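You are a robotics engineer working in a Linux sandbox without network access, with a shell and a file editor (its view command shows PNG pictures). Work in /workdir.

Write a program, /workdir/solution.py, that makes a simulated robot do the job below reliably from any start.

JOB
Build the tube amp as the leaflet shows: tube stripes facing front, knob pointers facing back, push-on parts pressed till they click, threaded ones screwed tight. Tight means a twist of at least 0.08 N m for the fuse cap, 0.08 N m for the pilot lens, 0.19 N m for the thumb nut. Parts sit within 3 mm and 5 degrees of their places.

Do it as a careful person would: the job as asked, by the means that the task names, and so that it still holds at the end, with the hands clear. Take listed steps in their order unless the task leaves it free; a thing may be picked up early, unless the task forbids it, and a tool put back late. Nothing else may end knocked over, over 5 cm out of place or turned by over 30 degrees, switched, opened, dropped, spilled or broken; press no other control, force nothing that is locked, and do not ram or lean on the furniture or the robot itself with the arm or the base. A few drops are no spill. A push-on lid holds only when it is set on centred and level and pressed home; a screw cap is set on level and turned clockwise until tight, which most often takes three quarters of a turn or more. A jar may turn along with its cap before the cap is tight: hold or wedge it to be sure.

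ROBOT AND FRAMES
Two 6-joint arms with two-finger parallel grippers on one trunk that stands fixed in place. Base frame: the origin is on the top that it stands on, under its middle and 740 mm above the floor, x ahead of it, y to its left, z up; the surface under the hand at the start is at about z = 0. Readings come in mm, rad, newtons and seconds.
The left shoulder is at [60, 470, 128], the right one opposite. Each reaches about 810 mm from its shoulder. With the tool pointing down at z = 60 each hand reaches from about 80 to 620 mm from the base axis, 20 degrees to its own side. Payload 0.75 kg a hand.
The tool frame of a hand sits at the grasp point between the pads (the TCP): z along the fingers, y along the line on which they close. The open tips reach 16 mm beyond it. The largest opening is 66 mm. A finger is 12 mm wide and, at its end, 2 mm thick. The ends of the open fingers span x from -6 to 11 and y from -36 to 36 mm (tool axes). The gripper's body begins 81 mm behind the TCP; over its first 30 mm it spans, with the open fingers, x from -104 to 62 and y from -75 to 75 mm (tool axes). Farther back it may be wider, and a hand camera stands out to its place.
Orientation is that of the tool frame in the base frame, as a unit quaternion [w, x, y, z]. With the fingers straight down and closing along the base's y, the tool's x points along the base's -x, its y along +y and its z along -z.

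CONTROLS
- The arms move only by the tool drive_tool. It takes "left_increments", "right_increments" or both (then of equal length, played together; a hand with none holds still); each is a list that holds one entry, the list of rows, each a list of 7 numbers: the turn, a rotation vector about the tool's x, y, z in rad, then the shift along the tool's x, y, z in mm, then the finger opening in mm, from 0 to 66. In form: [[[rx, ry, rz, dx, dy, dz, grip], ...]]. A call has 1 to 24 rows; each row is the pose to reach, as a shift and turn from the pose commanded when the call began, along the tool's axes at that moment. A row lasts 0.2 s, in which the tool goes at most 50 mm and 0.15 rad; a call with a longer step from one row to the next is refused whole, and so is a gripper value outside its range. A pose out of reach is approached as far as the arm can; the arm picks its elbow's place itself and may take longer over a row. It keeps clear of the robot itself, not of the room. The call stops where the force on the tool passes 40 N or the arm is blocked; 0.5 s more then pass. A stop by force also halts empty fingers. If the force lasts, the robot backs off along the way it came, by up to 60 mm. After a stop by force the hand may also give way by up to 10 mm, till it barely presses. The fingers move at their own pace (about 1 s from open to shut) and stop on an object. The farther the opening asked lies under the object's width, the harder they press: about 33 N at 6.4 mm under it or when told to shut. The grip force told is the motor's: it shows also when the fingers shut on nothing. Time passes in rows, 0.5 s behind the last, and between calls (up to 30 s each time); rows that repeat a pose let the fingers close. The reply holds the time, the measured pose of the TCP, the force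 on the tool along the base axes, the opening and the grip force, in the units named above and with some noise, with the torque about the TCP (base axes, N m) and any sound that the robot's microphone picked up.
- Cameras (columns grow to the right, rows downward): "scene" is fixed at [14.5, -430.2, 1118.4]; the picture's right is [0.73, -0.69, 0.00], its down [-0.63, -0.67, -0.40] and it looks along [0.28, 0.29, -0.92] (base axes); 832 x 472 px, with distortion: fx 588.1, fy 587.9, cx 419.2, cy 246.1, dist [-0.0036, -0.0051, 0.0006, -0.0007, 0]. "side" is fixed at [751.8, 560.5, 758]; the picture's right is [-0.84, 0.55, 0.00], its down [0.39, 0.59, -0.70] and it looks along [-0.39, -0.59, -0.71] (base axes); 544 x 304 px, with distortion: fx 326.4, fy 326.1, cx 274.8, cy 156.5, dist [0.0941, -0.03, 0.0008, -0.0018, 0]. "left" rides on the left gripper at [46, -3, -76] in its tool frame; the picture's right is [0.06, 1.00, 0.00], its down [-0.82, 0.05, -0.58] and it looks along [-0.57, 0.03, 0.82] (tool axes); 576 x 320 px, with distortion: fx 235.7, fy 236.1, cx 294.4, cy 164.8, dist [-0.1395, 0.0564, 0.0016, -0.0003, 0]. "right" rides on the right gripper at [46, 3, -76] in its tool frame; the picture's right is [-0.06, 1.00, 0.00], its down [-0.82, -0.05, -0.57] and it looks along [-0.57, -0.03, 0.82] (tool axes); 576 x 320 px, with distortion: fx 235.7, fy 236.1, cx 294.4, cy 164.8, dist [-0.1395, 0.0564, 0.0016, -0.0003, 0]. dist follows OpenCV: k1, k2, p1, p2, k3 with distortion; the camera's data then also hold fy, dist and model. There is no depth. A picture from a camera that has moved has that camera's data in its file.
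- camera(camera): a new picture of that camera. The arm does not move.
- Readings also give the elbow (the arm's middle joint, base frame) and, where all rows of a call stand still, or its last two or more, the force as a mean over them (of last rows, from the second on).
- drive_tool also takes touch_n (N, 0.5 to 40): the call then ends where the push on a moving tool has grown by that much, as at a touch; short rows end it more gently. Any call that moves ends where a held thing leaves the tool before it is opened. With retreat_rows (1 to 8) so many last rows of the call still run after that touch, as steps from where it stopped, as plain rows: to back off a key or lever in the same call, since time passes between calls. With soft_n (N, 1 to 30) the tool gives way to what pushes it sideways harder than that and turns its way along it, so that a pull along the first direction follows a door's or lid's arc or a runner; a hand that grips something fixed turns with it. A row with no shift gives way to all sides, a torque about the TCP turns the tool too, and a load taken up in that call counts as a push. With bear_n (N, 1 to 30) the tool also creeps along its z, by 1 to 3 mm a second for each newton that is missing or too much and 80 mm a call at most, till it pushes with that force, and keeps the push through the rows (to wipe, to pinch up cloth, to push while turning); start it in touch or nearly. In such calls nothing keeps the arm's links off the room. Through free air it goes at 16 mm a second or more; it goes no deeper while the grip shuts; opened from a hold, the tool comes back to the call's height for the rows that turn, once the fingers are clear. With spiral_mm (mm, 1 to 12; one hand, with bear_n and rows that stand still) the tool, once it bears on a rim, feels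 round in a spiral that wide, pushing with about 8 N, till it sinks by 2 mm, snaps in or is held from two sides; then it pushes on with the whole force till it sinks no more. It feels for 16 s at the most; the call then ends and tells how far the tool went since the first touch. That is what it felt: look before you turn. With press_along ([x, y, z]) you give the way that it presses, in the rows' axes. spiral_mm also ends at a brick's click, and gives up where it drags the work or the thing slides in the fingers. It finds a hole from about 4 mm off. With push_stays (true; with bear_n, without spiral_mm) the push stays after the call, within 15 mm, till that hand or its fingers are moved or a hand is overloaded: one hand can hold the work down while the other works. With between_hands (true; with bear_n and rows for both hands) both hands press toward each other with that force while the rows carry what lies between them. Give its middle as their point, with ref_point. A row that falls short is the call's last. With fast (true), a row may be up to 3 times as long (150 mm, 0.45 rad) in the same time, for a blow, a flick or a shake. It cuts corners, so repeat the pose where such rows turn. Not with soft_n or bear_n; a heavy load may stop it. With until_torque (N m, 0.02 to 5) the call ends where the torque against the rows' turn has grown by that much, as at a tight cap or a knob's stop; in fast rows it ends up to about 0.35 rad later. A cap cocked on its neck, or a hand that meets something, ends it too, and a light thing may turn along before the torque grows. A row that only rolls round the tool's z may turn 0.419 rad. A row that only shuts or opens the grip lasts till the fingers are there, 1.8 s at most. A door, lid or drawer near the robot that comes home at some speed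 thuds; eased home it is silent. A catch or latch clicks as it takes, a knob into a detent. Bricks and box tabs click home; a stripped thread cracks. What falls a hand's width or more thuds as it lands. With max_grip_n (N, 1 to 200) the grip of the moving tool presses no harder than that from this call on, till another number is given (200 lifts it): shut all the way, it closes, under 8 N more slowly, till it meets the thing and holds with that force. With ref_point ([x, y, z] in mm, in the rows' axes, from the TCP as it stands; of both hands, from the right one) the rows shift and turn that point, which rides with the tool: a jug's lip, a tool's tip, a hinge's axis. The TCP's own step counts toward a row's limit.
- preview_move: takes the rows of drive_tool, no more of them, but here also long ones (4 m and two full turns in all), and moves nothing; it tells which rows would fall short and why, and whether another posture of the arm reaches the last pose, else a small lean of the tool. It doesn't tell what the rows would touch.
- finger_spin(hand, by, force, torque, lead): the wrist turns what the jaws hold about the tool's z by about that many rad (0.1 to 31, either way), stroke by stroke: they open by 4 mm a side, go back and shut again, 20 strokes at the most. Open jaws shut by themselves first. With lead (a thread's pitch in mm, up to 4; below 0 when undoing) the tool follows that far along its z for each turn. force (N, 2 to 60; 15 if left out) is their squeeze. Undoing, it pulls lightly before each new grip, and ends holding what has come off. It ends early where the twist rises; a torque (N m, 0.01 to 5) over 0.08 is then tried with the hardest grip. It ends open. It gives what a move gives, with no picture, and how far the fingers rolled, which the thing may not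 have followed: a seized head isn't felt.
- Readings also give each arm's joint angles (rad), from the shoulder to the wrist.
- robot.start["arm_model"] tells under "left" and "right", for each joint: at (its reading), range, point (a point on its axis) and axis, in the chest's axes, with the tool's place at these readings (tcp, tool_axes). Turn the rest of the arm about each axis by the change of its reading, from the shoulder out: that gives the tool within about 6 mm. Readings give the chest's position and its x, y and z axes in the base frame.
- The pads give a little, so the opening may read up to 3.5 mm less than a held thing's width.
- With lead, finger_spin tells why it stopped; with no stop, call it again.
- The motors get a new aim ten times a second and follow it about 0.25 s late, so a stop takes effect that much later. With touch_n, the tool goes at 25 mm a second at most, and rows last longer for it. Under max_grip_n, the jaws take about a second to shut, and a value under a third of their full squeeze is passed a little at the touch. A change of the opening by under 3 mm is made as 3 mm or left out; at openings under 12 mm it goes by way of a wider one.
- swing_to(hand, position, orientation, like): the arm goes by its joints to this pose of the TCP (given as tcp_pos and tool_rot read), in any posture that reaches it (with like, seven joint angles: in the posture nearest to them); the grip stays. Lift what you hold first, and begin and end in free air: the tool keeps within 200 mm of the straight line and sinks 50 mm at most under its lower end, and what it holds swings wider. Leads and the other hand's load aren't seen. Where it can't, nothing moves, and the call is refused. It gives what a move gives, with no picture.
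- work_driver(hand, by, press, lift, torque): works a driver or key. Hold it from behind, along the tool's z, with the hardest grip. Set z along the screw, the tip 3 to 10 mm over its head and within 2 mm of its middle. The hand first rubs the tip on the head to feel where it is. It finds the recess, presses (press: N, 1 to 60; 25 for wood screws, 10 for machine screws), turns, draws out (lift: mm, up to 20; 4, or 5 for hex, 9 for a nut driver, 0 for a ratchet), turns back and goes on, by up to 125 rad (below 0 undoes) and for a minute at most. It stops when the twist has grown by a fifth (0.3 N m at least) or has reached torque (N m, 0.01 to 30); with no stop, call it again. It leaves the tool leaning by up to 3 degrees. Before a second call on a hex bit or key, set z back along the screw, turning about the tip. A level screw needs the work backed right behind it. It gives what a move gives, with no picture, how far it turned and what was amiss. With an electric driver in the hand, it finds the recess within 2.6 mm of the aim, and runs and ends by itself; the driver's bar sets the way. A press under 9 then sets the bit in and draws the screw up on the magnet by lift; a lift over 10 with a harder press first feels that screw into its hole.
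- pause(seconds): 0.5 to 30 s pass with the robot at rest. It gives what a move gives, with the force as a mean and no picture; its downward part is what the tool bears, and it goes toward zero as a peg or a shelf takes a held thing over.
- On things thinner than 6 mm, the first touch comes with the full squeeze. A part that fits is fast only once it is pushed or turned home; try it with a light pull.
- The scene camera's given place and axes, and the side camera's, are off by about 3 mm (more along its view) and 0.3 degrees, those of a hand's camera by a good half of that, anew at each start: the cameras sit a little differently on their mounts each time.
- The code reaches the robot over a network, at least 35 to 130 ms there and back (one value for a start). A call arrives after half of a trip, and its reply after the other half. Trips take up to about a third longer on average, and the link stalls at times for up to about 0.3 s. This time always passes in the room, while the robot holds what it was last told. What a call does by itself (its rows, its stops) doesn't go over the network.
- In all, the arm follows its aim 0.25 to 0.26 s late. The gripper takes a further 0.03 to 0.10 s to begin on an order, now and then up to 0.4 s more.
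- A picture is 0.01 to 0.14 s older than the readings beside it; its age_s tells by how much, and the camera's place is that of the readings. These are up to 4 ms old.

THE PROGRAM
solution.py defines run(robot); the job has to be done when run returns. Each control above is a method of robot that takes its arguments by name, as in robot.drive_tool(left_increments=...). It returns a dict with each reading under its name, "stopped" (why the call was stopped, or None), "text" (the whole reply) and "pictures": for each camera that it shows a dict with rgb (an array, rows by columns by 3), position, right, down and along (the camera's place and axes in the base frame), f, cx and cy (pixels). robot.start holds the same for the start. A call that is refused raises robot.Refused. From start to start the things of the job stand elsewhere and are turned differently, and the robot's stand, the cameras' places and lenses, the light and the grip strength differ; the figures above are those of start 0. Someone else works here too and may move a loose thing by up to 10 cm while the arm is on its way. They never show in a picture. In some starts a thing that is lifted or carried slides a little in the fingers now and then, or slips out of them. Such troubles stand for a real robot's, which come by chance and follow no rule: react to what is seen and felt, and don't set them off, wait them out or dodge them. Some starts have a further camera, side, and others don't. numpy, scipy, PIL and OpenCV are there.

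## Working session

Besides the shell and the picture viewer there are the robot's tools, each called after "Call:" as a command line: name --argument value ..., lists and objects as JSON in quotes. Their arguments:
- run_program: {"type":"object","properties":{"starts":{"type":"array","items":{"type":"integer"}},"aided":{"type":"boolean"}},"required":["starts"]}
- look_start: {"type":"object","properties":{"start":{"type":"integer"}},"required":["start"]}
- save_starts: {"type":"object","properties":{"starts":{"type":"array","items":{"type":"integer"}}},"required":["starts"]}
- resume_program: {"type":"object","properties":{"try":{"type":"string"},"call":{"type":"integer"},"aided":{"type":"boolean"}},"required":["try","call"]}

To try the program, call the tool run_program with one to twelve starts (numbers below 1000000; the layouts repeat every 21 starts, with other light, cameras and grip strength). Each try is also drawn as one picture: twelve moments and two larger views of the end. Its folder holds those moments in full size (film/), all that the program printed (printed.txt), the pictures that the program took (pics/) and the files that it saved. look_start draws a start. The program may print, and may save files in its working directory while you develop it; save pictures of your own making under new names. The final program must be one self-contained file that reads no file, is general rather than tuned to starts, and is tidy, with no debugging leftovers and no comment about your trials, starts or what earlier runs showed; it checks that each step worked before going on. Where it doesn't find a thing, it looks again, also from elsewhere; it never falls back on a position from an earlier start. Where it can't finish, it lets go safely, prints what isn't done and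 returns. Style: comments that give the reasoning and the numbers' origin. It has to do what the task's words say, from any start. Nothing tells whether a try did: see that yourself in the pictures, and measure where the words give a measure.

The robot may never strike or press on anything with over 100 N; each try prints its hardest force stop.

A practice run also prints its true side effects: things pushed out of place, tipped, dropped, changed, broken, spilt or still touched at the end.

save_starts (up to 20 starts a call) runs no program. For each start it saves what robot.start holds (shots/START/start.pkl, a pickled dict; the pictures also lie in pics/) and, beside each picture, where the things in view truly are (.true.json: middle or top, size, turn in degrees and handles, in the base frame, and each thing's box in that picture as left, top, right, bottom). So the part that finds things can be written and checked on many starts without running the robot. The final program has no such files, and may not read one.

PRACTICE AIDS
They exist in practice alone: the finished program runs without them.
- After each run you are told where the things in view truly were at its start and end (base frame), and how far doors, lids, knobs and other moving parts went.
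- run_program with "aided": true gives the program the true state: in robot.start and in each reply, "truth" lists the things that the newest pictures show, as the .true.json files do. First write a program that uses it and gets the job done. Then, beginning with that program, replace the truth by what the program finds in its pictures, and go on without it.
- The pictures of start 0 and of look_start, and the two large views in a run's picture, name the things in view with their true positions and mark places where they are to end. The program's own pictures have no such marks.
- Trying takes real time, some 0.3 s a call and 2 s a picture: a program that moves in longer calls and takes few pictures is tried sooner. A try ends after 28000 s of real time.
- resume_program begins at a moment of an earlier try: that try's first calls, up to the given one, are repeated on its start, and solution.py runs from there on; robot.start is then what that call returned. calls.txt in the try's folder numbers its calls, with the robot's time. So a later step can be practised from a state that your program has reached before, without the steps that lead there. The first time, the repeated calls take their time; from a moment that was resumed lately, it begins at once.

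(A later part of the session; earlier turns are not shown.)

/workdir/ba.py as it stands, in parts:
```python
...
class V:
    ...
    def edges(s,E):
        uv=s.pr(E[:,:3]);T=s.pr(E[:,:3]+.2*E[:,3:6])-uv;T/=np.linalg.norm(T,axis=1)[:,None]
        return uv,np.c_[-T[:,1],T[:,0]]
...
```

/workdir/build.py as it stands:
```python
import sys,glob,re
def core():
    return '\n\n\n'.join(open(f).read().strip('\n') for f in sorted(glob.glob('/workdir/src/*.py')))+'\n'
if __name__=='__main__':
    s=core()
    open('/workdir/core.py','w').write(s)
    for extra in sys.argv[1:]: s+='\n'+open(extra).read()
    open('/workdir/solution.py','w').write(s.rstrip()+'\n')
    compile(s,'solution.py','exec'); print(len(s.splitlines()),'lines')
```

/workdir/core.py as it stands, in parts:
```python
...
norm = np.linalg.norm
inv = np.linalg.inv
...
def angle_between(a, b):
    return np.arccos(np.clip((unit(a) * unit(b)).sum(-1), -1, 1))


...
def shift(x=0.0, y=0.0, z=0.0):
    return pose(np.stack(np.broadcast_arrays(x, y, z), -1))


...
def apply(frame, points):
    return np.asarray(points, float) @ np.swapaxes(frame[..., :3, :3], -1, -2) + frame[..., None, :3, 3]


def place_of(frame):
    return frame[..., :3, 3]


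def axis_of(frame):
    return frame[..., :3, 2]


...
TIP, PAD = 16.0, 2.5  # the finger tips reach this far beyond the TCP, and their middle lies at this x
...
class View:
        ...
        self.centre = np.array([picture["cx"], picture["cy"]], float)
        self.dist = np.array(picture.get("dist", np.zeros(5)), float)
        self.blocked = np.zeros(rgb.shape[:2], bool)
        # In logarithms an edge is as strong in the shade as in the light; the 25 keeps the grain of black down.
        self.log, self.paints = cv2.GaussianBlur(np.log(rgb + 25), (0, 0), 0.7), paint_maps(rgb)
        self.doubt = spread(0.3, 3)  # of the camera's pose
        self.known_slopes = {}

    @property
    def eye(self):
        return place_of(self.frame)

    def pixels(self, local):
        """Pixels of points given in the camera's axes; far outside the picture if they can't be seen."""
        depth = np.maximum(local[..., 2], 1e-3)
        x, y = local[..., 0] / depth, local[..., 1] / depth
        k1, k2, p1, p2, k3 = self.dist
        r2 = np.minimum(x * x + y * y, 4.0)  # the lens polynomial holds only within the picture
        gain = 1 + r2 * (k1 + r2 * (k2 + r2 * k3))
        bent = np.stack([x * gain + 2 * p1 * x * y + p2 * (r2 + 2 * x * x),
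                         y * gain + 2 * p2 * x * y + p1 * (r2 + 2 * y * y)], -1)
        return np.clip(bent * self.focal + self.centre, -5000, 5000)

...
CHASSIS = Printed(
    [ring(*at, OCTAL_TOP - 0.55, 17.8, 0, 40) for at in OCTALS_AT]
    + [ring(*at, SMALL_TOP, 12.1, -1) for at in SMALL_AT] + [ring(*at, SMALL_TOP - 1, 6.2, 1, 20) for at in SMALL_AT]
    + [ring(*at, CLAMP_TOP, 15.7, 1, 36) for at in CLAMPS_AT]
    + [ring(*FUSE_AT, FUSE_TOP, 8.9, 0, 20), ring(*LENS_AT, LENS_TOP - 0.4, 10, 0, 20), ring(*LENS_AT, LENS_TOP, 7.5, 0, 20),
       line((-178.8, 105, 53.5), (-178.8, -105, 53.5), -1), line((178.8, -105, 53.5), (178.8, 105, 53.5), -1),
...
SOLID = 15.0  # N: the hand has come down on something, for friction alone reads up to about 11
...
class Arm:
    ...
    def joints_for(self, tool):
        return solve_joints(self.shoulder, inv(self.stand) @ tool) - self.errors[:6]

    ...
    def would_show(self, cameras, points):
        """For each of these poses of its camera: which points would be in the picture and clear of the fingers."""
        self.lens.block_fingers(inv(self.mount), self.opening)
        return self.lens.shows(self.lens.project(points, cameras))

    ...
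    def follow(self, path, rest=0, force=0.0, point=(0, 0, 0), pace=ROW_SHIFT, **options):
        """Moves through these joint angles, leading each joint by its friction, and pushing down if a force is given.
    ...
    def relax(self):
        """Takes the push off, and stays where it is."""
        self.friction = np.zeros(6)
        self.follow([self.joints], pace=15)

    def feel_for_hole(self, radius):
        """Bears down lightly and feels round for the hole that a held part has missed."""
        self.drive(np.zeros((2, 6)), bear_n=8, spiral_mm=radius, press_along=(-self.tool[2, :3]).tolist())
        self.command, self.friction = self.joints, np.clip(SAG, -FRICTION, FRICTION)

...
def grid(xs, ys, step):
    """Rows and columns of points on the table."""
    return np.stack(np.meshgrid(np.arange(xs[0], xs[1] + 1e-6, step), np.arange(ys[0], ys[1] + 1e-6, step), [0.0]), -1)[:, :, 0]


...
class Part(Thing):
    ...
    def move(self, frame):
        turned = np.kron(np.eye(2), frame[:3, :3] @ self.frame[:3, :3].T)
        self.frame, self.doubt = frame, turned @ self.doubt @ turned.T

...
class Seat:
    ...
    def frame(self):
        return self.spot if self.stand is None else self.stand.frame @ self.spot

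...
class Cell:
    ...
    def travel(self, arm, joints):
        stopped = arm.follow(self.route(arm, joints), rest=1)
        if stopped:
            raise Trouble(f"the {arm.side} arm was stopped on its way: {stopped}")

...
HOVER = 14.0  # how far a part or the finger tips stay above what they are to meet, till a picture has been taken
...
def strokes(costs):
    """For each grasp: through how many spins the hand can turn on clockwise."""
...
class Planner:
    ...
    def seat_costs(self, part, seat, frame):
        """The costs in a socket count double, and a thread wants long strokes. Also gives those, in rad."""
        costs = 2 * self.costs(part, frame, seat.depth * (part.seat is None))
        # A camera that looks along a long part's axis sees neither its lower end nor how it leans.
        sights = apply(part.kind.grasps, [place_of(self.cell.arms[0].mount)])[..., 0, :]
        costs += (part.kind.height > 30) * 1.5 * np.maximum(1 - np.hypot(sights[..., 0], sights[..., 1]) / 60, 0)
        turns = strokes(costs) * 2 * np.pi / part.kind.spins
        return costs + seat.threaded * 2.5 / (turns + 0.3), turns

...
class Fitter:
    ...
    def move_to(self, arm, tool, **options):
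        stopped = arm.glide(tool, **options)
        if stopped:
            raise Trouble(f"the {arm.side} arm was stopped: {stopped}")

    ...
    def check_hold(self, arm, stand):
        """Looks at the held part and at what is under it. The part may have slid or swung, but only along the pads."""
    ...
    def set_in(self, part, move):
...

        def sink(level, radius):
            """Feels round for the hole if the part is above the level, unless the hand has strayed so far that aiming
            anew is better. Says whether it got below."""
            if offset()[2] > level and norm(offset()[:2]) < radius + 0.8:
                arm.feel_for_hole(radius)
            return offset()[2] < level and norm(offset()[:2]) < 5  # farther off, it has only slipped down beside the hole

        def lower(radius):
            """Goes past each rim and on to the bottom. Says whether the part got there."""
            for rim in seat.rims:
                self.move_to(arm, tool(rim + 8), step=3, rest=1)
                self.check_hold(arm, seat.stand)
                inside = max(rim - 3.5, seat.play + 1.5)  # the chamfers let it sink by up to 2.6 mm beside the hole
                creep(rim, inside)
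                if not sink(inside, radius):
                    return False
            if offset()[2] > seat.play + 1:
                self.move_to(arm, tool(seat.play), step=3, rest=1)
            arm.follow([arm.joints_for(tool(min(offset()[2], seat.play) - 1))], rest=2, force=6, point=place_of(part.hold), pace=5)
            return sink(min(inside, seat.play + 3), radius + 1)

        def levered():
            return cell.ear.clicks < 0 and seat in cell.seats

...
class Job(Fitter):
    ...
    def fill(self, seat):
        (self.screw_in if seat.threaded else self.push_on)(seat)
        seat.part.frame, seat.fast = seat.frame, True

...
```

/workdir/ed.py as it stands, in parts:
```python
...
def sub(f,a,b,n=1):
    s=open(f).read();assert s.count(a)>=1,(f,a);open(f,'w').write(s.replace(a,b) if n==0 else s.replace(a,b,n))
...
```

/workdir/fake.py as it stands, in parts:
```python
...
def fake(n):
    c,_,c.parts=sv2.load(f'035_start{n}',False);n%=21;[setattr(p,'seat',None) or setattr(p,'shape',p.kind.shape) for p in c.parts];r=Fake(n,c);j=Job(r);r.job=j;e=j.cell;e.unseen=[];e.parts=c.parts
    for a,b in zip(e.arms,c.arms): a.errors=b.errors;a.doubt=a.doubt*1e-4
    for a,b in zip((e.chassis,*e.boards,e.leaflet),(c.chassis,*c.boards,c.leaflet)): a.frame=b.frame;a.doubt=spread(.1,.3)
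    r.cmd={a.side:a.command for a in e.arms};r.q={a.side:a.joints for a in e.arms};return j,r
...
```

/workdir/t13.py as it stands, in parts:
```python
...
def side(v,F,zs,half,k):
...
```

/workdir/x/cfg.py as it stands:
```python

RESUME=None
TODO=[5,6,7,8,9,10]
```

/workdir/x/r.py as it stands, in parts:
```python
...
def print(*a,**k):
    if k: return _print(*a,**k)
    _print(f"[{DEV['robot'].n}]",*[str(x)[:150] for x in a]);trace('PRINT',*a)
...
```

```bash
cd /workdir && cat > /tmp/e.py <<'E'
import sys;sys.path.insert(0,'/workdir')
from ed import *
sub('src/e_things.py','''    @property
    def filled(self):''','''    @property
    def sleeve(self):
        """Whether the part goes over another one, as a shield does over its tube."""
        return len(self.rims) > 1

    @property
    def filled(self):''')
sub('src/g_plan.py','''        turns = strokes(costs) * 2 * np.pi / part.kind.spins
''','''        if seat.sleeve:  # the aim is good enough for it only if the picture also shows half of the chassis
            arm, marks = self.cell.arms[0], apply(self.cell.chassis.frame, CHASSIS.edges[::8, :3])
            shown = arm.would_show(shift(z=HOVER) @ frame @ part.kind.grasps @ arm.mount, marks).mean(-1)
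            costs += 2.5 * np.maximum(1 - shown / 0.5, 0)
        turns = strokes(costs) * 2 * np.pi / part.kind.spins
''')
sub('src/h_hands.py','''        def sink(level, radius):
            """Feels round for the hole if the part is above the level, unless the hand has strayed so far that aiming
            anew is better. Says whether it got below."""
            if offset()[2] > level and norm(offset()[:2]) < radius + 0.8:
                arm.feel_for_hole(radius)
            return''','''        def aim_at(place):
            """Takes it that the hole lies at this offset."""
            part.hold = inv(arm.tool) @ shift(*-place[:2]) @ arm.tool @ part.hold

        def peck(rim, level, radius):
            """Lifts the part off the rim and sets it down lightly, each time where the hole now most likely is.
            A shield that is dragged over its socket tilts, and so levers its tube out."""
            places, top, hold = grid((-3, 3), (-3, 3), 0.2).reshape(-1, 3)[:, :2], offset()[2], part.hold
            chances = np.exp(-(norm(places, axis=1) / radius) ** 2)
            self.move_to(arm, shift(z=4) @ arm.tool, step=3)
            for _ in range(14):
                chances *= 1 - 0.8 * np.exp(-(norm(places - offset()[:2], axis=1) / 0.7) ** 2)  # the socket catches within 0.7 mm
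                aim_at(places[chances.argmax()])
                places = places - places[chances.argmax()]
                self.move_to(arm, tool(top + 2.5), step=3, rest=1)
                arm.follow([arm.joints_for(tool(top - 0.7))], rest=1, force=3, point=place_of(part.hold), pace=3)
                if offset()[2] < top - 1.3:
                    places = places - offset()[:2]
                    aim_at(offset())
                    creep(rim, level)
                if offset()[2] < level or levered():
                    return
            part.hold = hold

        def sink(rim, level, radius):
            """Seeks the hole if the part is above the level, unless the hand has strayed so far that aiming
            anew is better. Says whether it got below."""
            if offset()[2] > level and norm(offset()[:2]) < radius + 0.8:
                peck(rim, level, radius) if seat.sleeve else arm.feel_for_hole(radius)
            return''')
sub('src/h_hands.py','if not sink(inside, radius):','if not sink(rim, inside, radius):')
sub('src/h_hands.py','return sink(min(inside, seat.play + 3), radius + 1)','return sink(rim, min(inside, seat.play + 3), radius + 1)')
E
python3 /tmp/e.py && cat > x/exp.py <<'E'
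_set_in=Fitter.set_in
def exp_set_in(self,part,move):
    cell,arm,seat=self.cell,move.arm,move.seat
    if part.kind.name!='shield' or seat not in cell.seats or seat.__dict__.get('tried'): return _set_in(self,part,move)
    seat.tried=True;rng=cell.random
    def tool(h,o=(0,0)): return shift(o[0],o[1],h)@seat.frame@move.spin@inv(part.hold)
    def offset(): return place_of(arm.tool@part.hold-seat.frame)
    def creep(rim,level,o):
        lag=0
        for _ in range(12):
            before=offset()[2];step=np.clip((before-rim)/2.5,2,6)
            self.move_to(arm,tool(before-step,o),step=2,rest=1);trace('      at',offset())
            lag=max(lag+offset()[2]-(before-step),0)*(offset()[2]<rim+2.5)
            if offset()[2]<level or lag>2.5 or arm.bearing>SOLID: break
        return offset()[2]<level
    cell.travel(arm,arm.joints_for(tool(seat.depth+HOVER)));self.check_hold(arm,seat.stand)
    rim=seat.rims[0];self.move_to(arm,tool(rim+8),step=3,rest=1);self.check_hold(arm,seat.stand)
    if creep(rim,rim-3.5,(0,0)) or offset()[2]<rim+2 and creep(rim-4,rim-7,(0,0)):
        rim=seat.rims[1];level=rim-3.5
        for n,S in enumerate(list(rng.permutation(list('LMB')))+list(rng.permutation(list('LMB')))):
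            self.move_to(arm,tool(rim+8),step=3,rest=1);self.check_hold(arm,seat.stand)
            b=rng.normal(0,.5,2)*(n>0);n0=DEV['robot'].n;ok=first=creep(rim,level,b);h0=offset()[2];k=0
            if not ok and not cell.ear.clicks:
                places=grid((-3,3),(-3,3),.2).reshape(-1,3)[:,:2];ch=np.exp(-(norm(places,axis=1)/1.5)**2);places=places+b;at=offset()[:2];miss=np.zeros(2)
                self.move_to(arm,shift(z=4)@arm.tool,step=3)
                for k in range(1,15+10*(S=='B')):
                    ch*=1-.8*np.exp(-(norm(places-at,axis=1)/.7)**2);want=places[ch.argmax()];o=want+miss
                    if S!='B' or k==1: self.move_to(arm,tool(h0+2.5,o),step=3,rest=1)
                    arm.follow([arm.joints_for(tool(h0-.7,o))],rest=1,force=3,point=place_of(part.hold),pace=3)
                    trace('      at',offset(),'aim',o,'want',want,S,'h0',round(h0,1));at=offset()[:2]
                    if S!='L': miss=np.clip(miss+.5*(want-at),-1.5,1.5)
                    if offset()[2]<h0-1.3:
                        ok=creep(rim,level,offset()[:2])
                        if ok: break
                        h0=min(h0,offset()[2]);self.move_to(arm,shift(z=4)@arm.tool,step=3)
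                    if cell.ear.clicks: break
            trace('TRIAL',S,n,'first',int(first),'ok',int(ok),'k',k,'calls',DEV['robot'].n-n0,'pop',cell.ear.clicks,'b',b,'end',offset(),'tilt',tilt_of(arm.tool),arm.side)
            arm.relax();self.move_to(arm,shift(z=rim+8-offset()[2])@arm.tool,step=3,rest=1)
            if cell.ear.clicks: break
    self.move_to(arm,shift(z=seat.depth+HOVER-offset()[2])@arm.tool,step=4,rest=1)
    return _set_in(self,part,move)
Fitter.set_in=exp_set_in
E
python3 build.py && cat > /tmp/f2.py <<'E'
import sys;sys.path.insert(0,'/workdir')
import fake,core,time
from core import *
DEV={}
def trace(*a):
    if a[0]=='TRIAL': print(*a)
def tilt_of(T): return round(np.degrees(angle_between(axis_of(T),-Z)))
_plan=Planner.plan
def plan(s,p,seat):
    m=_plan(s,p,seat)
    if p.kind.name=='shield':
        a=s.cell.arms[0];T=m.seat.frame@m.spin@m.grasp;sh=a.would_show(shift(z=HOVER)@T@a.mount,apply(s.cell.chassis.frame,CHASSIS.edges[::8,:3])).mean()
        print(f"({m.arm.side[0]} {m.cost:.1f} {tilt_of(p.frame@m.grasp)}/{tilt_of(T)} z{apply(m.grasp,[[PAD,0,7.5]])[0][2]:.0f} {f'SEAT {sh:.2f}' if m.seat is seat else 'stop'})",end=' ')
    return m
Planner.plan=plan
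for n in map(int,sys.argv[1:]):
    j,r=fake.fake(n);DEV['robot']=r
    for i in range(5,11):
        s=j.seats[i];r.kind=s.kind;j.cell.ear.clicks=0;j.fill(s)
    print(n)
E
ls -d runs/035_*; python3 /tmp/f2.py $(ls -d runs/035_* | sed 's/.*start//' | head -4) & python3 /tmp/f2.py $(ls -d runs/035_* | sed 's/.*start//' | tail -4) > /tmp/o2; wait; cat /tmp/o2
```

```text
2396 lines
runs/035_start105
runs/035_start117
runs/035_start118
runs/035_start119
runs/035_start122
runs/035_start123
runs/035_start124
runs/035_start125
(l 1.5 45/45 z32 SEAT 0.59) (l 1.5 45/45 z32 SEAT 0.59) (l 2.7 45/45 z52 stop) (l 2.8 45/45 z52 stop) (r 0.2 15/15 z38 SEAT 0.55) (l 2.1 40/45 z32 SEAT 0.42) (l 2.1 40/45 z32 SEAT 0.42) 105
(l 0.2 15/15 z52 SEAT 0.50) (l 2.6 30/60 z51 SEAT 0.64) (l 2.0 45/45 z32 SEAT 0.41) (l 2.0 45/45 z32 SEAT 0.41) 117
(l 3.0 0/0 z30 stop) (l 1.5 45/45 z32 SEAT 0.71) (l 0.2 15/15 z52 SEAT 0.59) (l 3.9 39/45 z28 stop) (l 3.9 39/45 z28 stop) (r 1.6 45/45 z32 SEAT 0.67) 118
(l 0.7 30/30 z48 SEAT 0.52) (l 0.3 15/15 z52 SEAT 0.48) (l 0.2 15/15 z52 SEAT 0.48) (l 3.6 15/15 z29 stop) (l 3.6 15/15 z29 stop) (l 1.5 45/45 z52 SEAT 0.58) 119
(l 3.0 0/0 z50 stop) (l 1.5 45/45 z52 SEAT 0.61) (l 0.2 15/15 z52 SEAT 0.50) (l 2.2 30/60 z31 SEAT 0.62) 122
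(l 3.0 0/0 z50 stop) (l 1.6 45/45 z42 SEAT 0.68) (l 3.7 15/15 z51 stop) (l 1.6 45/45 z52 SEAT 0.59) (l 1.8 45/45 z52 SEAT 0.67) 123
(l 3.0 0/0 z50 stop) (l 3.0 0/0 z40 stop) (l 1.5 45/45 z52 SEAT 0.73) (l 2.7 30/60 z31 SEAT 0.76) (l 2.7 30/60 z31 SEAT 0.76) (l 1.9 45/45 z52 SEAT 0.44) 124
(l 2.1 45/45 z32 SEAT 0.53) (l 2.7 45/45 z32 stop) (r 0.2 15/15 z42 SEAT 0.50) (l 2.1 45/45 z28 SEAT 0.39) 125
```

```bash
cd /workdir && ls && wc -l src/*.py && cat go.sh && cat x/exp.py
```

```text
ba.py
ba2.py
body.py
build.py
cal.pkl
cal2.pkl
cam0.py
chassis_p.pkl
core.py
cv.py
dv.py
ed.py
em.py
fake.py
go.sh
iv.py
kin0.py
lib0.py
lv.py
old
pics
poses.pkl
pr.sh
runs
sheet.py
shots
show.py
sm.sh
solution.py
src
start0
sv.py
sv2.py
sva.py
t1.py
t10.py
t100.py
t101.py
t102.py
t103.py
t104.py
t105.py
t106.py
t107.py
t108.py
t109.py
t11.py
t110.py
t111.py
t112.py
t113.py
t114.py
t115.py
t116.py
t117.py
t118.py
t119.py
t12.py
t120.py
t121.py
t122.py
t123.py
t124.py
t125.py
t126.py
t127.py
t128.py
t13.py
t14.py
t15.py
t16.py
t17.py
t18.py
t19.py
t2.py
t20.py
t21.py
t22.py
t23.py
t24.py
t25.py
t26.py
t27.py
t28.py
t29.py
t3.py
t30.py
t31.py
t32.py
t33.py
t34.py
t35.py
t36.py
t37.py
t38.py
t39.py
t4.py
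t40.py
t41.py
t42.py
t43.py
t44.py
t45.py
t46.py
t47.py
t48.py
t49.py
t5.py
t50.py
t51.py
t52.py
t53.py
t54.py
t55.py
t56.py
t57.py
t58.py
t59.py
t6.py
t60.py
t61.py
t62.py
t63.py
t64.py
t65.py
t66.py
t67.py
t68.py
t69.py
t7.py
t70.py
t71.py
t72.py
t73.py
t74.py
t75.py
t76.py
t77.py
t78.py
t79.py
t8.py
t80.py
t81.py
t82.py
t83.py
t84.py
t85.py
t86.py
t87.py
t88.py
t89.py
t9.py
t90.py
t91.py
t92.py
t93.py
t94.py
t95.py
t96.py
t97.py
t98.py
t99.py
tb.py
tr.sh
tt.py
v
x
   167 src/a_geometry.py
    91 src/b_body.py
   253 src/c_view.py
   194 src/d_shapes.py
   186 src/e_arm.py
   345 src/e_things.py
   473 src/f_cell.py
   235 src/g_plan.py
   245 src/h_hands.py
   209 src/i_job.py
  2398 total
#!/bin/bash
# go.sh "RESUME" "TODO" [extra]
printf "\nRESUME=$1\nTODO=$2\n" > x/cfg.py; python3 build.py x/dev.py x/cfg.py x/r.py $3
_set_in=Fitter.set_in
def exp_set_in(self,part,move):
    cell,arm,seat=self.cell,move.arm,move.seat
    if part.kind.name!='shield' or seat not in cell.seats or seat.__dict__.get('tried'): return _set_in(self,part,move)
    seat.tried=True;rng=cell.random
    def tool(h,o=(0,0)): return shift(o[0],o[1],h)@seat.frame@move.spin@inv(part.hold)
    def offset(): return place_of(arm.tool@part.hold-seat.frame)
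    def creep(rim,level,o):
        lag=0
        for _ in range(12):
            before=offset()[2];step=np.clip((before-rim)/2.5,2,6)
            self.move_to(arm,tool(before-step,o),step=2,rest=1);trace('      at',offset())
            lag=max(lag+offset()[2]-(before-step),0)*(offset()[2]<rim+2.5)
            if offset()[2]<level or lag>2.5 or arm.bearing>SOLID: break
        return offset()[2]<level
    cell.travel(arm,arm.joints_for(tool(seat.depth+HOVER)));self.check_hold(arm,seat.stand)
    rim=seat.rims[0];self.move_to(arm,tool(rim+8),step=3,rest=1);self.check_hold(arm,seat.stand)
    if creep(rim,rim-3.5,(0,0)) or offset()[2]<rim+2 and creep(rim-4,rim-7,(0,0)):
        rim=seat.rims[1];level=rim-3.5
        for n,S in enumerate(list(rng.permutation(list('LMB')))+list(rng.permutation(list('LMB')))):
            self.move_to(arm,tool(rim+8),step=3,rest=1);self.check_hold(arm,seat.stand)
            b=rng.normal(0,.5,2)*(n>0);n0=DEV['robot'].n;ok=first=creep(rim,level,b);h0=offset()[2];k=0
            if not ok and not cell.ear.clicks:
                places=grid((-3,3),(-3,3),.2).reshape(-1,3)[:,:2];ch=np.exp(-(norm(places,axis=1)/1.5)**2);places=places+b;at=offset()[:2];miss=np.zeros(2)
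                self.move_to(arm,shift(z=4)@arm.tool,step=3)
                for k in range(1,15+10*(S=='B')):
                    ch*=1-.8*np.exp(-(norm(places-at,axis=1)/.7)**2);want=places[ch.argmax()];o=want+miss
                    if S!='B' or k==1: self.move_to(arm,tool(h0+2.5,o),step=3,rest=1)
                    arm.follow([arm.joints_for(tool(h0-.7,o))],rest=1,force=3,point=place_of(part.hold),pace=3)
                    trace('      at',offset(),'aim',o,'want',want,S,'h0',round(h0,1));at=offset()[:2]
                    if S!='L': miss=np.clip(miss+.5*(want-at),-1.5,1.5)
                    if offset()[2]<h0-1.3:
                        ok=creep(rim,level,offset()[:2])
                        if ok: break
                        h0=min(h0,offset()[2]);self.move_to(arm,shift(z=4)@arm.tool,step=3)
                    if cell.ear.clicks: break
            trace('TRIAL',S,n,'first',int(first),'ok',int(ok),'k',k,'calls',DEV['robot'].n-n0,'pop',cell.ear.clicks,'b',b,'end',offset(),'tilt',tilt_of(arm.tool),arm.side)
            arm.relax();self.move_to(arm,shift(z=rim+8-offset()[2])@arm.tool,step=3,rest=1)
            if cell.ear.clicks: break
    self.move_to(arm,shift(z=seat.depth+HOVER-offset()[2])@arm.tool,step=4,rest=1)
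    return _set_in(self,part,move)
Fitter.set_in=exp_set_in
```

```bash
cd /workdir && cat src/h_hands.py
```

```text
# ------------------------------------------------------------------------------------------------
# Handling the parts
# ------------------------------------------------------------------------------------------------

# Twists in N m. A running thread takes under 0.05. Once the part meets its seat the twist grows by 0.8 a radian,
# and the fingers slip from about 0.3 on, which makes the hand wander and shove the chassis.
# The tight twist is a little over the most that the job asks for, the thumb nuts' 0.19.
SEATED_TWIST, TIGHT_TWIST = 0.11, 0.21
LEAD = 0.17  # mm that a thread advances per radian


class Fitter:
    def __init__(self, robot):
        self.cell = Cell(robot)
        self.planner = Planner(self.cell)

    def move_to(self, arm, tool, **options):
        stopped = arm.glide(tool, **options)
        if stopped:
            raise Trouble(f"the {arm.side} arm was stopped: {stopped}")

    def sight(self, part, view, degrees, mm, frame=None):
        """Corrects the part's pose as this hand's camera sees it, within these bounds. One picture leaves much
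        open, so wider bounds are taken only where they fit clearly better. Says whether the part shows."""
        before, fits = (part.frame, part.doubt), []
        # The guard looks much the same one stripe further on.
        for slid, wider, handicap in [(0, 1, 0), (0, 5, 0.15)] + [(-GUARD_PITCH, 1, 0.05), (GUARD_PITCH, 1, 0.05)] * (not part.kind.round):
            part.frame, part.doubt = before[0] @ shift(slid), before[1]
            part.loosen(wider * np.array(degrees), wider * np.array(mm), frame)
            share = part.refine(view, self.cell.things([part]), VIEW_ERROR)
            if share and share >= 0.5:
                fits.append((share - handicap, part.frame, part.doubt))
        part.frame, part.doubt = max(fits, key=lambda found: found[0])[1:] if fits else before
        return bool(fits)

    def grip(self, part, move):
        """Goes over the part, looks at it once more, comes straight down and shuts the fingers on it."""
        cell, arm, kind = self.cell, move.arm, part.kind
        cell.park(cell.other(arm))
        arm.opening, tool = kind.opening, part.frame @ move.grasp
        cell.travel(arm, arm.joints_for(shift(z=rise_for(kind, part.frame, tool)) @ tool))
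        if not self.sight(part, cell.look(arm), 1, (1.5, 1.5, 0.5)):
            raise Trouble(f"the {kind.name} does not show under the hand")
        part.straighten()
        tool = part.frame @ move.grasp
        self.move_to(arm, shift(z=HOVER / 2 + rise_for(kind, part.frame, tool) - HOVER) @ tool)
        self.move_to(arm, tool, step=8, rest=1)
        arm.settle(tool, across=1.5, upright=1.5)
        before = arm.tool
        arm.set_fingers(0)
        if not -4.5 < arm.width - kind.width < 4:  # the pads give by up to 3.5 mm
            self.open_and_rise(arm, part)
            raise Trouble(f"the fingers missed the {kind.name}")
        # The fingers centre the part between them and turn it square to their faces.
        hold = inv((before + arm.tool) / 2) @ part.frame
        hold = aligned(pose(place_of(hold), rotation(rotation_vector(hold[:3, :3]))), axis_of(hold) * [1, 0, 1])
        middle = apply(hold, [place_of(move.grasp @ shift(PAD, 0, 8)) * [not kind.round, 0, 1]])[0]
        arm.part, part.hold = part, shift(y=-middle[1]) @ hold
        part.frame, part.doubt = arm.tool @ part.hold, np.zeros((6, 6))
        part.loosen((0.3, 1, 0.3), (0.5, 0.3, 0.5), arm.tool @ shift(PAD, 0, 8))
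        part.loosen((0, 0, 0.4), 0, part.frame)

    def open_and_rise(self, arm, part):
        if arm.part:
            part.move(arm.tool @ part.hold)
        if part.seat:  # it can't be below home: a hard press has made the fingers slide down it
            part.move(shift(z=max(place_of(part.seat.frame - part.frame)[2], 0)) @ part.frame)
        arm.set_fingers(max(part.kind.opening, arm.width + 8))
        arm.part = part.hold = None
        self.move_to(arm, shift(z=max(rise_for(part.kind, part.frame, arm.tool), 0)) @ arm.tool, step=10, rest=1)

    def check_hold(self, arm, stand):
        """Looks at the held part and at what is under it. The part may have slid or swung, but only along the pads."""
        part = arm.part
        if arm.width < part.kind.width - 8:
            raise Trouble(f"the {part.kind.name} has slipped out of the fingers")
        view = self.cell.look(arm)
        if isinstance(part.shape, Marked):  # a round part also rolls as it slides
            part.loosen((0, 0, 2.5), 0, part.frame)
        self.sight(part, view, (0.2, 0.7, 0.2), (0.4, 0.2, 0.4), arm.tool @ shift(PAD, 0, 8))
        part.hold = inv(arm.tool) @ part.frame
        if stand in self.cell.boards:
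            self.cell.follow_board(stand, view, VIEW_ERROR)

    def pick(self, part, move):
        """Takes the part and lifts it out of what it stands in."""
        self.grip(part, move)
        stood_in = [seat for seat in self.cell.sockets(part.kind) if seat.holds(part.frame)]
        part.seat, part.origin = None, stood_in[0] if stood_in else Seat(part.kind, None, part.frame)
        self.move_to(move.arm, shift(z=max(part.origin.depth, 6) + HOVER) @ move.arm.tool, step=6)

    def lift_clear(self, arm):
        """Lifts the held part straight out of whatever it may be in."""
        part, heights = arm.part, np.arange(0, 80, 4)
        centres = apply(shift(z=heights) @ part.frame, part.kind.spheres[:, :3])
        height = heights[np.minimum(clearance([TABLE] + self.cell.things([part]), centres, part.kind.spheres[:, 3]), HOVER / 2).argmax()]
        if height:
            self.move_to(arm, shift(z=height) @ arm.tool, step=6)

    def push_free(self, part):
        """Slides a part that lies too close to other things to be taken."""
        arm, tool, push = self.planner.plan_push(part)
        self.cell.park(self.cell.other(arm))
        arm.opening = 0.0
        self.cell.travel(arm, arm.joints_for(shift(z=60) @ tool))
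        self.move_to(arm, tool, step=8, rest=1)
        arm.settle(tool, across=2, upright=2)
        self.move_to(arm, pose(push) @ tool, step=3, rest=1)
        part.move(pose(push - PUSH_GAP * unit(push)) @ part.frame)
        self.move_to(arm, pose(push - 5 * unit(push)) @ tool, step=3)
        self.move_to(arm, shift(z=60) @ arm.tool, rest=1)
        arm.set_fingers(part.kind.opening)  # shut, they would hide the part from the camera

    def set_in(self, part, move):
        """Carries the part over its seat, aims by the camera and lowers it in."""
        cell, arm, seat = self.cell, move.arm, move.seat

        def tool(height):
            """The tool's pose for the part to be this high above home."""
            return shift(z=height) @ seat.frame @ move.spin @ inv(part.hold)

        def offset():
            return place_of(arm.tool @ part.hold - seat.frame)

        def creep(rim, level):
            """Comes down in short steps, each aimed anew, for a long one ends up to 3 mm aside if the rim holds the part
            back. Ends below the level, or where the part lags by more than a sticking joint would make it."""
            lag = 0
            for _ in range(12):
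                before = offset()[2]
                step = np.clip((before - rim) / 2.5, 2, 6)
                self.move_to(arm, tool(before - step), step=2, rest=1)
                lag = max(lag + offset()[2] - (before - step), 0) * (offset()[2] < rim + 2.5)
                if offset()[2] < level or lag > 2.5 or arm.bearing > SOLID:
                    return

        def aim_at(place):
            """Takes it that the hole lies at this offset."""
            part.hold = inv(arm.tool) @ shift(*-place[:2]) @ arm.tool @ part.hold

        def peck(rim, level, radius):
            """Lifts the part off the rim and sets it down lightly, each time where the hole now most likely is.
            A shield that is dragged over its socket tilts, and so levers its tube out."""
            places, top, hold = grid((-3, 3), (-3, 3), 0.2).reshape(-1, 3)[:, :2], offset()[2], part.hold
            chances = np.exp(-(norm(places, axis=1) / radius) ** 2)
            self.move_to(arm, shift(z=4) @ arm.tool, step=3)
            for _ in range(14):
                chances *= 1 - 0.8 * np.exp(-(norm(places - offset()[:2], axis=1) / 0.7) ** 2)  # the socket catches within 0.7 mm
                aim_at(places[chances.argmax()])
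                places = places - places[chances.argmax()]
                self.move_to(arm, tool(top + 2.5), step=3, rest=1)
                arm.follow([arm.joints_for(tool(top - 0.7))], rest=1, force=3, point=place_of(part.hold), pace=3)
                if offset()[2] < top - 1.3:
                    places = places - offset()[:2]
                    aim_at(offset())
                    creep(rim, level)
                if offset()[2] < level or levered():
                    return
            part.hold = hold

        def sink(rim, level, radius):
            """Seeks the hole if the part is above the level, unless the hand has strayed so far that aiming
            anew is better. Says whether it got below."""
            if offset()[2] > level and norm(offset()[:2]) < radius + 0.8:
                peck(rim, level, radius) if seat.sleeve else arm.feel_for_hole(radius)
            return offset()[2] < level and norm(offset()[:2]) < 5  # farther off, it has only slipped down beside the hole

        def lower(radius):
            """Goes past each rim and on to the bottom. Says whether the part got there."""
            for rim in seat.rims:
                self.move_to(arm, tool(rim + 8), step=3, rest=1)
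                self.check_hold(arm, seat.stand)
                inside = max(rim - 3.5, seat.play + 1.5)  # the chamfers let it sink by up to 2.6 mm beside the hole
                creep(rim, inside)
                if not sink(rim, inside, radius):
                    return False
            if offset()[2] > seat.play + 1:
                self.move_to(arm, tool(seat.play), step=3, rest=1)
            arm.follow([arm.joints_for(tool(min(offset()[2], seat.play) - 1))], rest=2, force=6, point=place_of(part.hold), pace=5)
            return sink(rim, min(inside, seat.play + 3), radius + 1)

        def levered():
            return cell.ear.clicks < 0 and seat in cell.seats

        cell.travel(arm, arm.joints_for(tool(seat.depth + HOVER)))
        self.check_hold(arm, seat.stand)
        if not seat.depth:
            # If the part has swung in the fingers the hand may come down first. The part then falls the last few mm.
            if not arm.glide(tool(4), step=6) and arm.bearing < SOLID:
                arm.glide(tool(-1.5), step=2, rest=1)
            return
        for radius in (1.5, 2, 3, 3):  # the least first: a shield has 2 mm of room round its tube, and then levers it out
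            if levered():
                raise Trouble(f"the {part.kind.name} has levered another part out")
            if lower(radius) and not levered():
                return
            arm.relax()
            self.move_to(arm, shift(z=seat.depth + HOVER - offset()[2]) @ arm.tool, step=4, rest=1)
            # The rim may have pushed it up between the fingers, or swung it.
            part.move(arm.tool @ part.hold)
            part.loosen((0, 0, 1), (0, 0, 2), part.frame)
            part.loosen((0.3, 3, 0.3), (1, 0.3, 1), arm.tool @ shift(PAD, 0, 8))
            self.check_hold(arm, seat.stand)
        raise Trouble(f"the {part.kind.name} does not go into its place")

    def press(self, arm, tool, point):
        """Pushes straight down, harder and harder, till something is heard to snap or to pop."""
        ear, joints = self.cell.ear, arm.joints_for(tool)
        clicks = ear.clicks
        for force in (16, 23, 30, 38, 48):
            arm.follow([joints], rest=3, force=force, point=point, pace=5 if force < 32 else 40)
            if ear.clicks != clicks or place_of(arm.tool - tool)[2] < -5:
                break
        arm.relax()

    def press_on_top(self, part):
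        """Presses with the finger tips, which bear more than a grip on a smooth part does. Gives the arm."""
        opening = part.kind.width - 12  # the tips then straddle a dome and the hole in a shield
        arm, tool, point = self.planner.plan_press(part, opening)
        self.cell.park(self.cell.other(arm))
        arm.opening = opening
        self.cell.travel(arm, arm.joints_for(shift(z=2 * HOVER) @ tool))
        self.move_to(arm, shift(z=6) @ tool, step=6, rest=1)
        arm.settle(shift(z=6) @ tool, point)
        self.move_to(arm, tool, step=2)
        self.press(arm, tool, point)
        self.move_to(arm, shift(z=HOVER) @ arm.tool, step=6)
        arm.set_fingers(part.kind.opening)
        return arm

    def stroke(self, arm, part, angle, twist, step=0.12):
        """Turns the held part clockwise about its seat's axis, as far as the arm can. Says whether the twist stopped it."""
        axis = pose(place_of(part.seat.frame))
        angles = np.linspace(0, angle, int(abs(angle) / step) + 2)[1:]
        path = arm.joints_for(axis @ shift(z=-LEAD * angles) @ turn(Z, -angles) @ inv(axis) @ arm.tool)
        smooth = np.abs(np.diff(np.vstack([arm.joints, path]), axis=0)).max(1) < 0.5  # no joint jumps from one end of its range to the other
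        path = path[np.cumprod(smooth & (joint_slack(path) > -0.06)) > 0]
        stopped = len(path) and arm.follow(path, rest=2, force=4, point=place_of(part.hold), until_torque=twist)
        if stopped and "torque" not in stopped:
            raise Trouble(f"the {arm.side} arm was stopped: {stopped}")
        if not stopped:
            arm.relax()
        return bool(stopped)
```

```bash
cd /workdir && ./go.sh None "[5,6,7,8,9,10]" x/exp.py && python3 -c "import ast;ast.parse(open('solution.py').read())" && wc -l solution.py
```

```text
2586 lines
2586 solution.py
```

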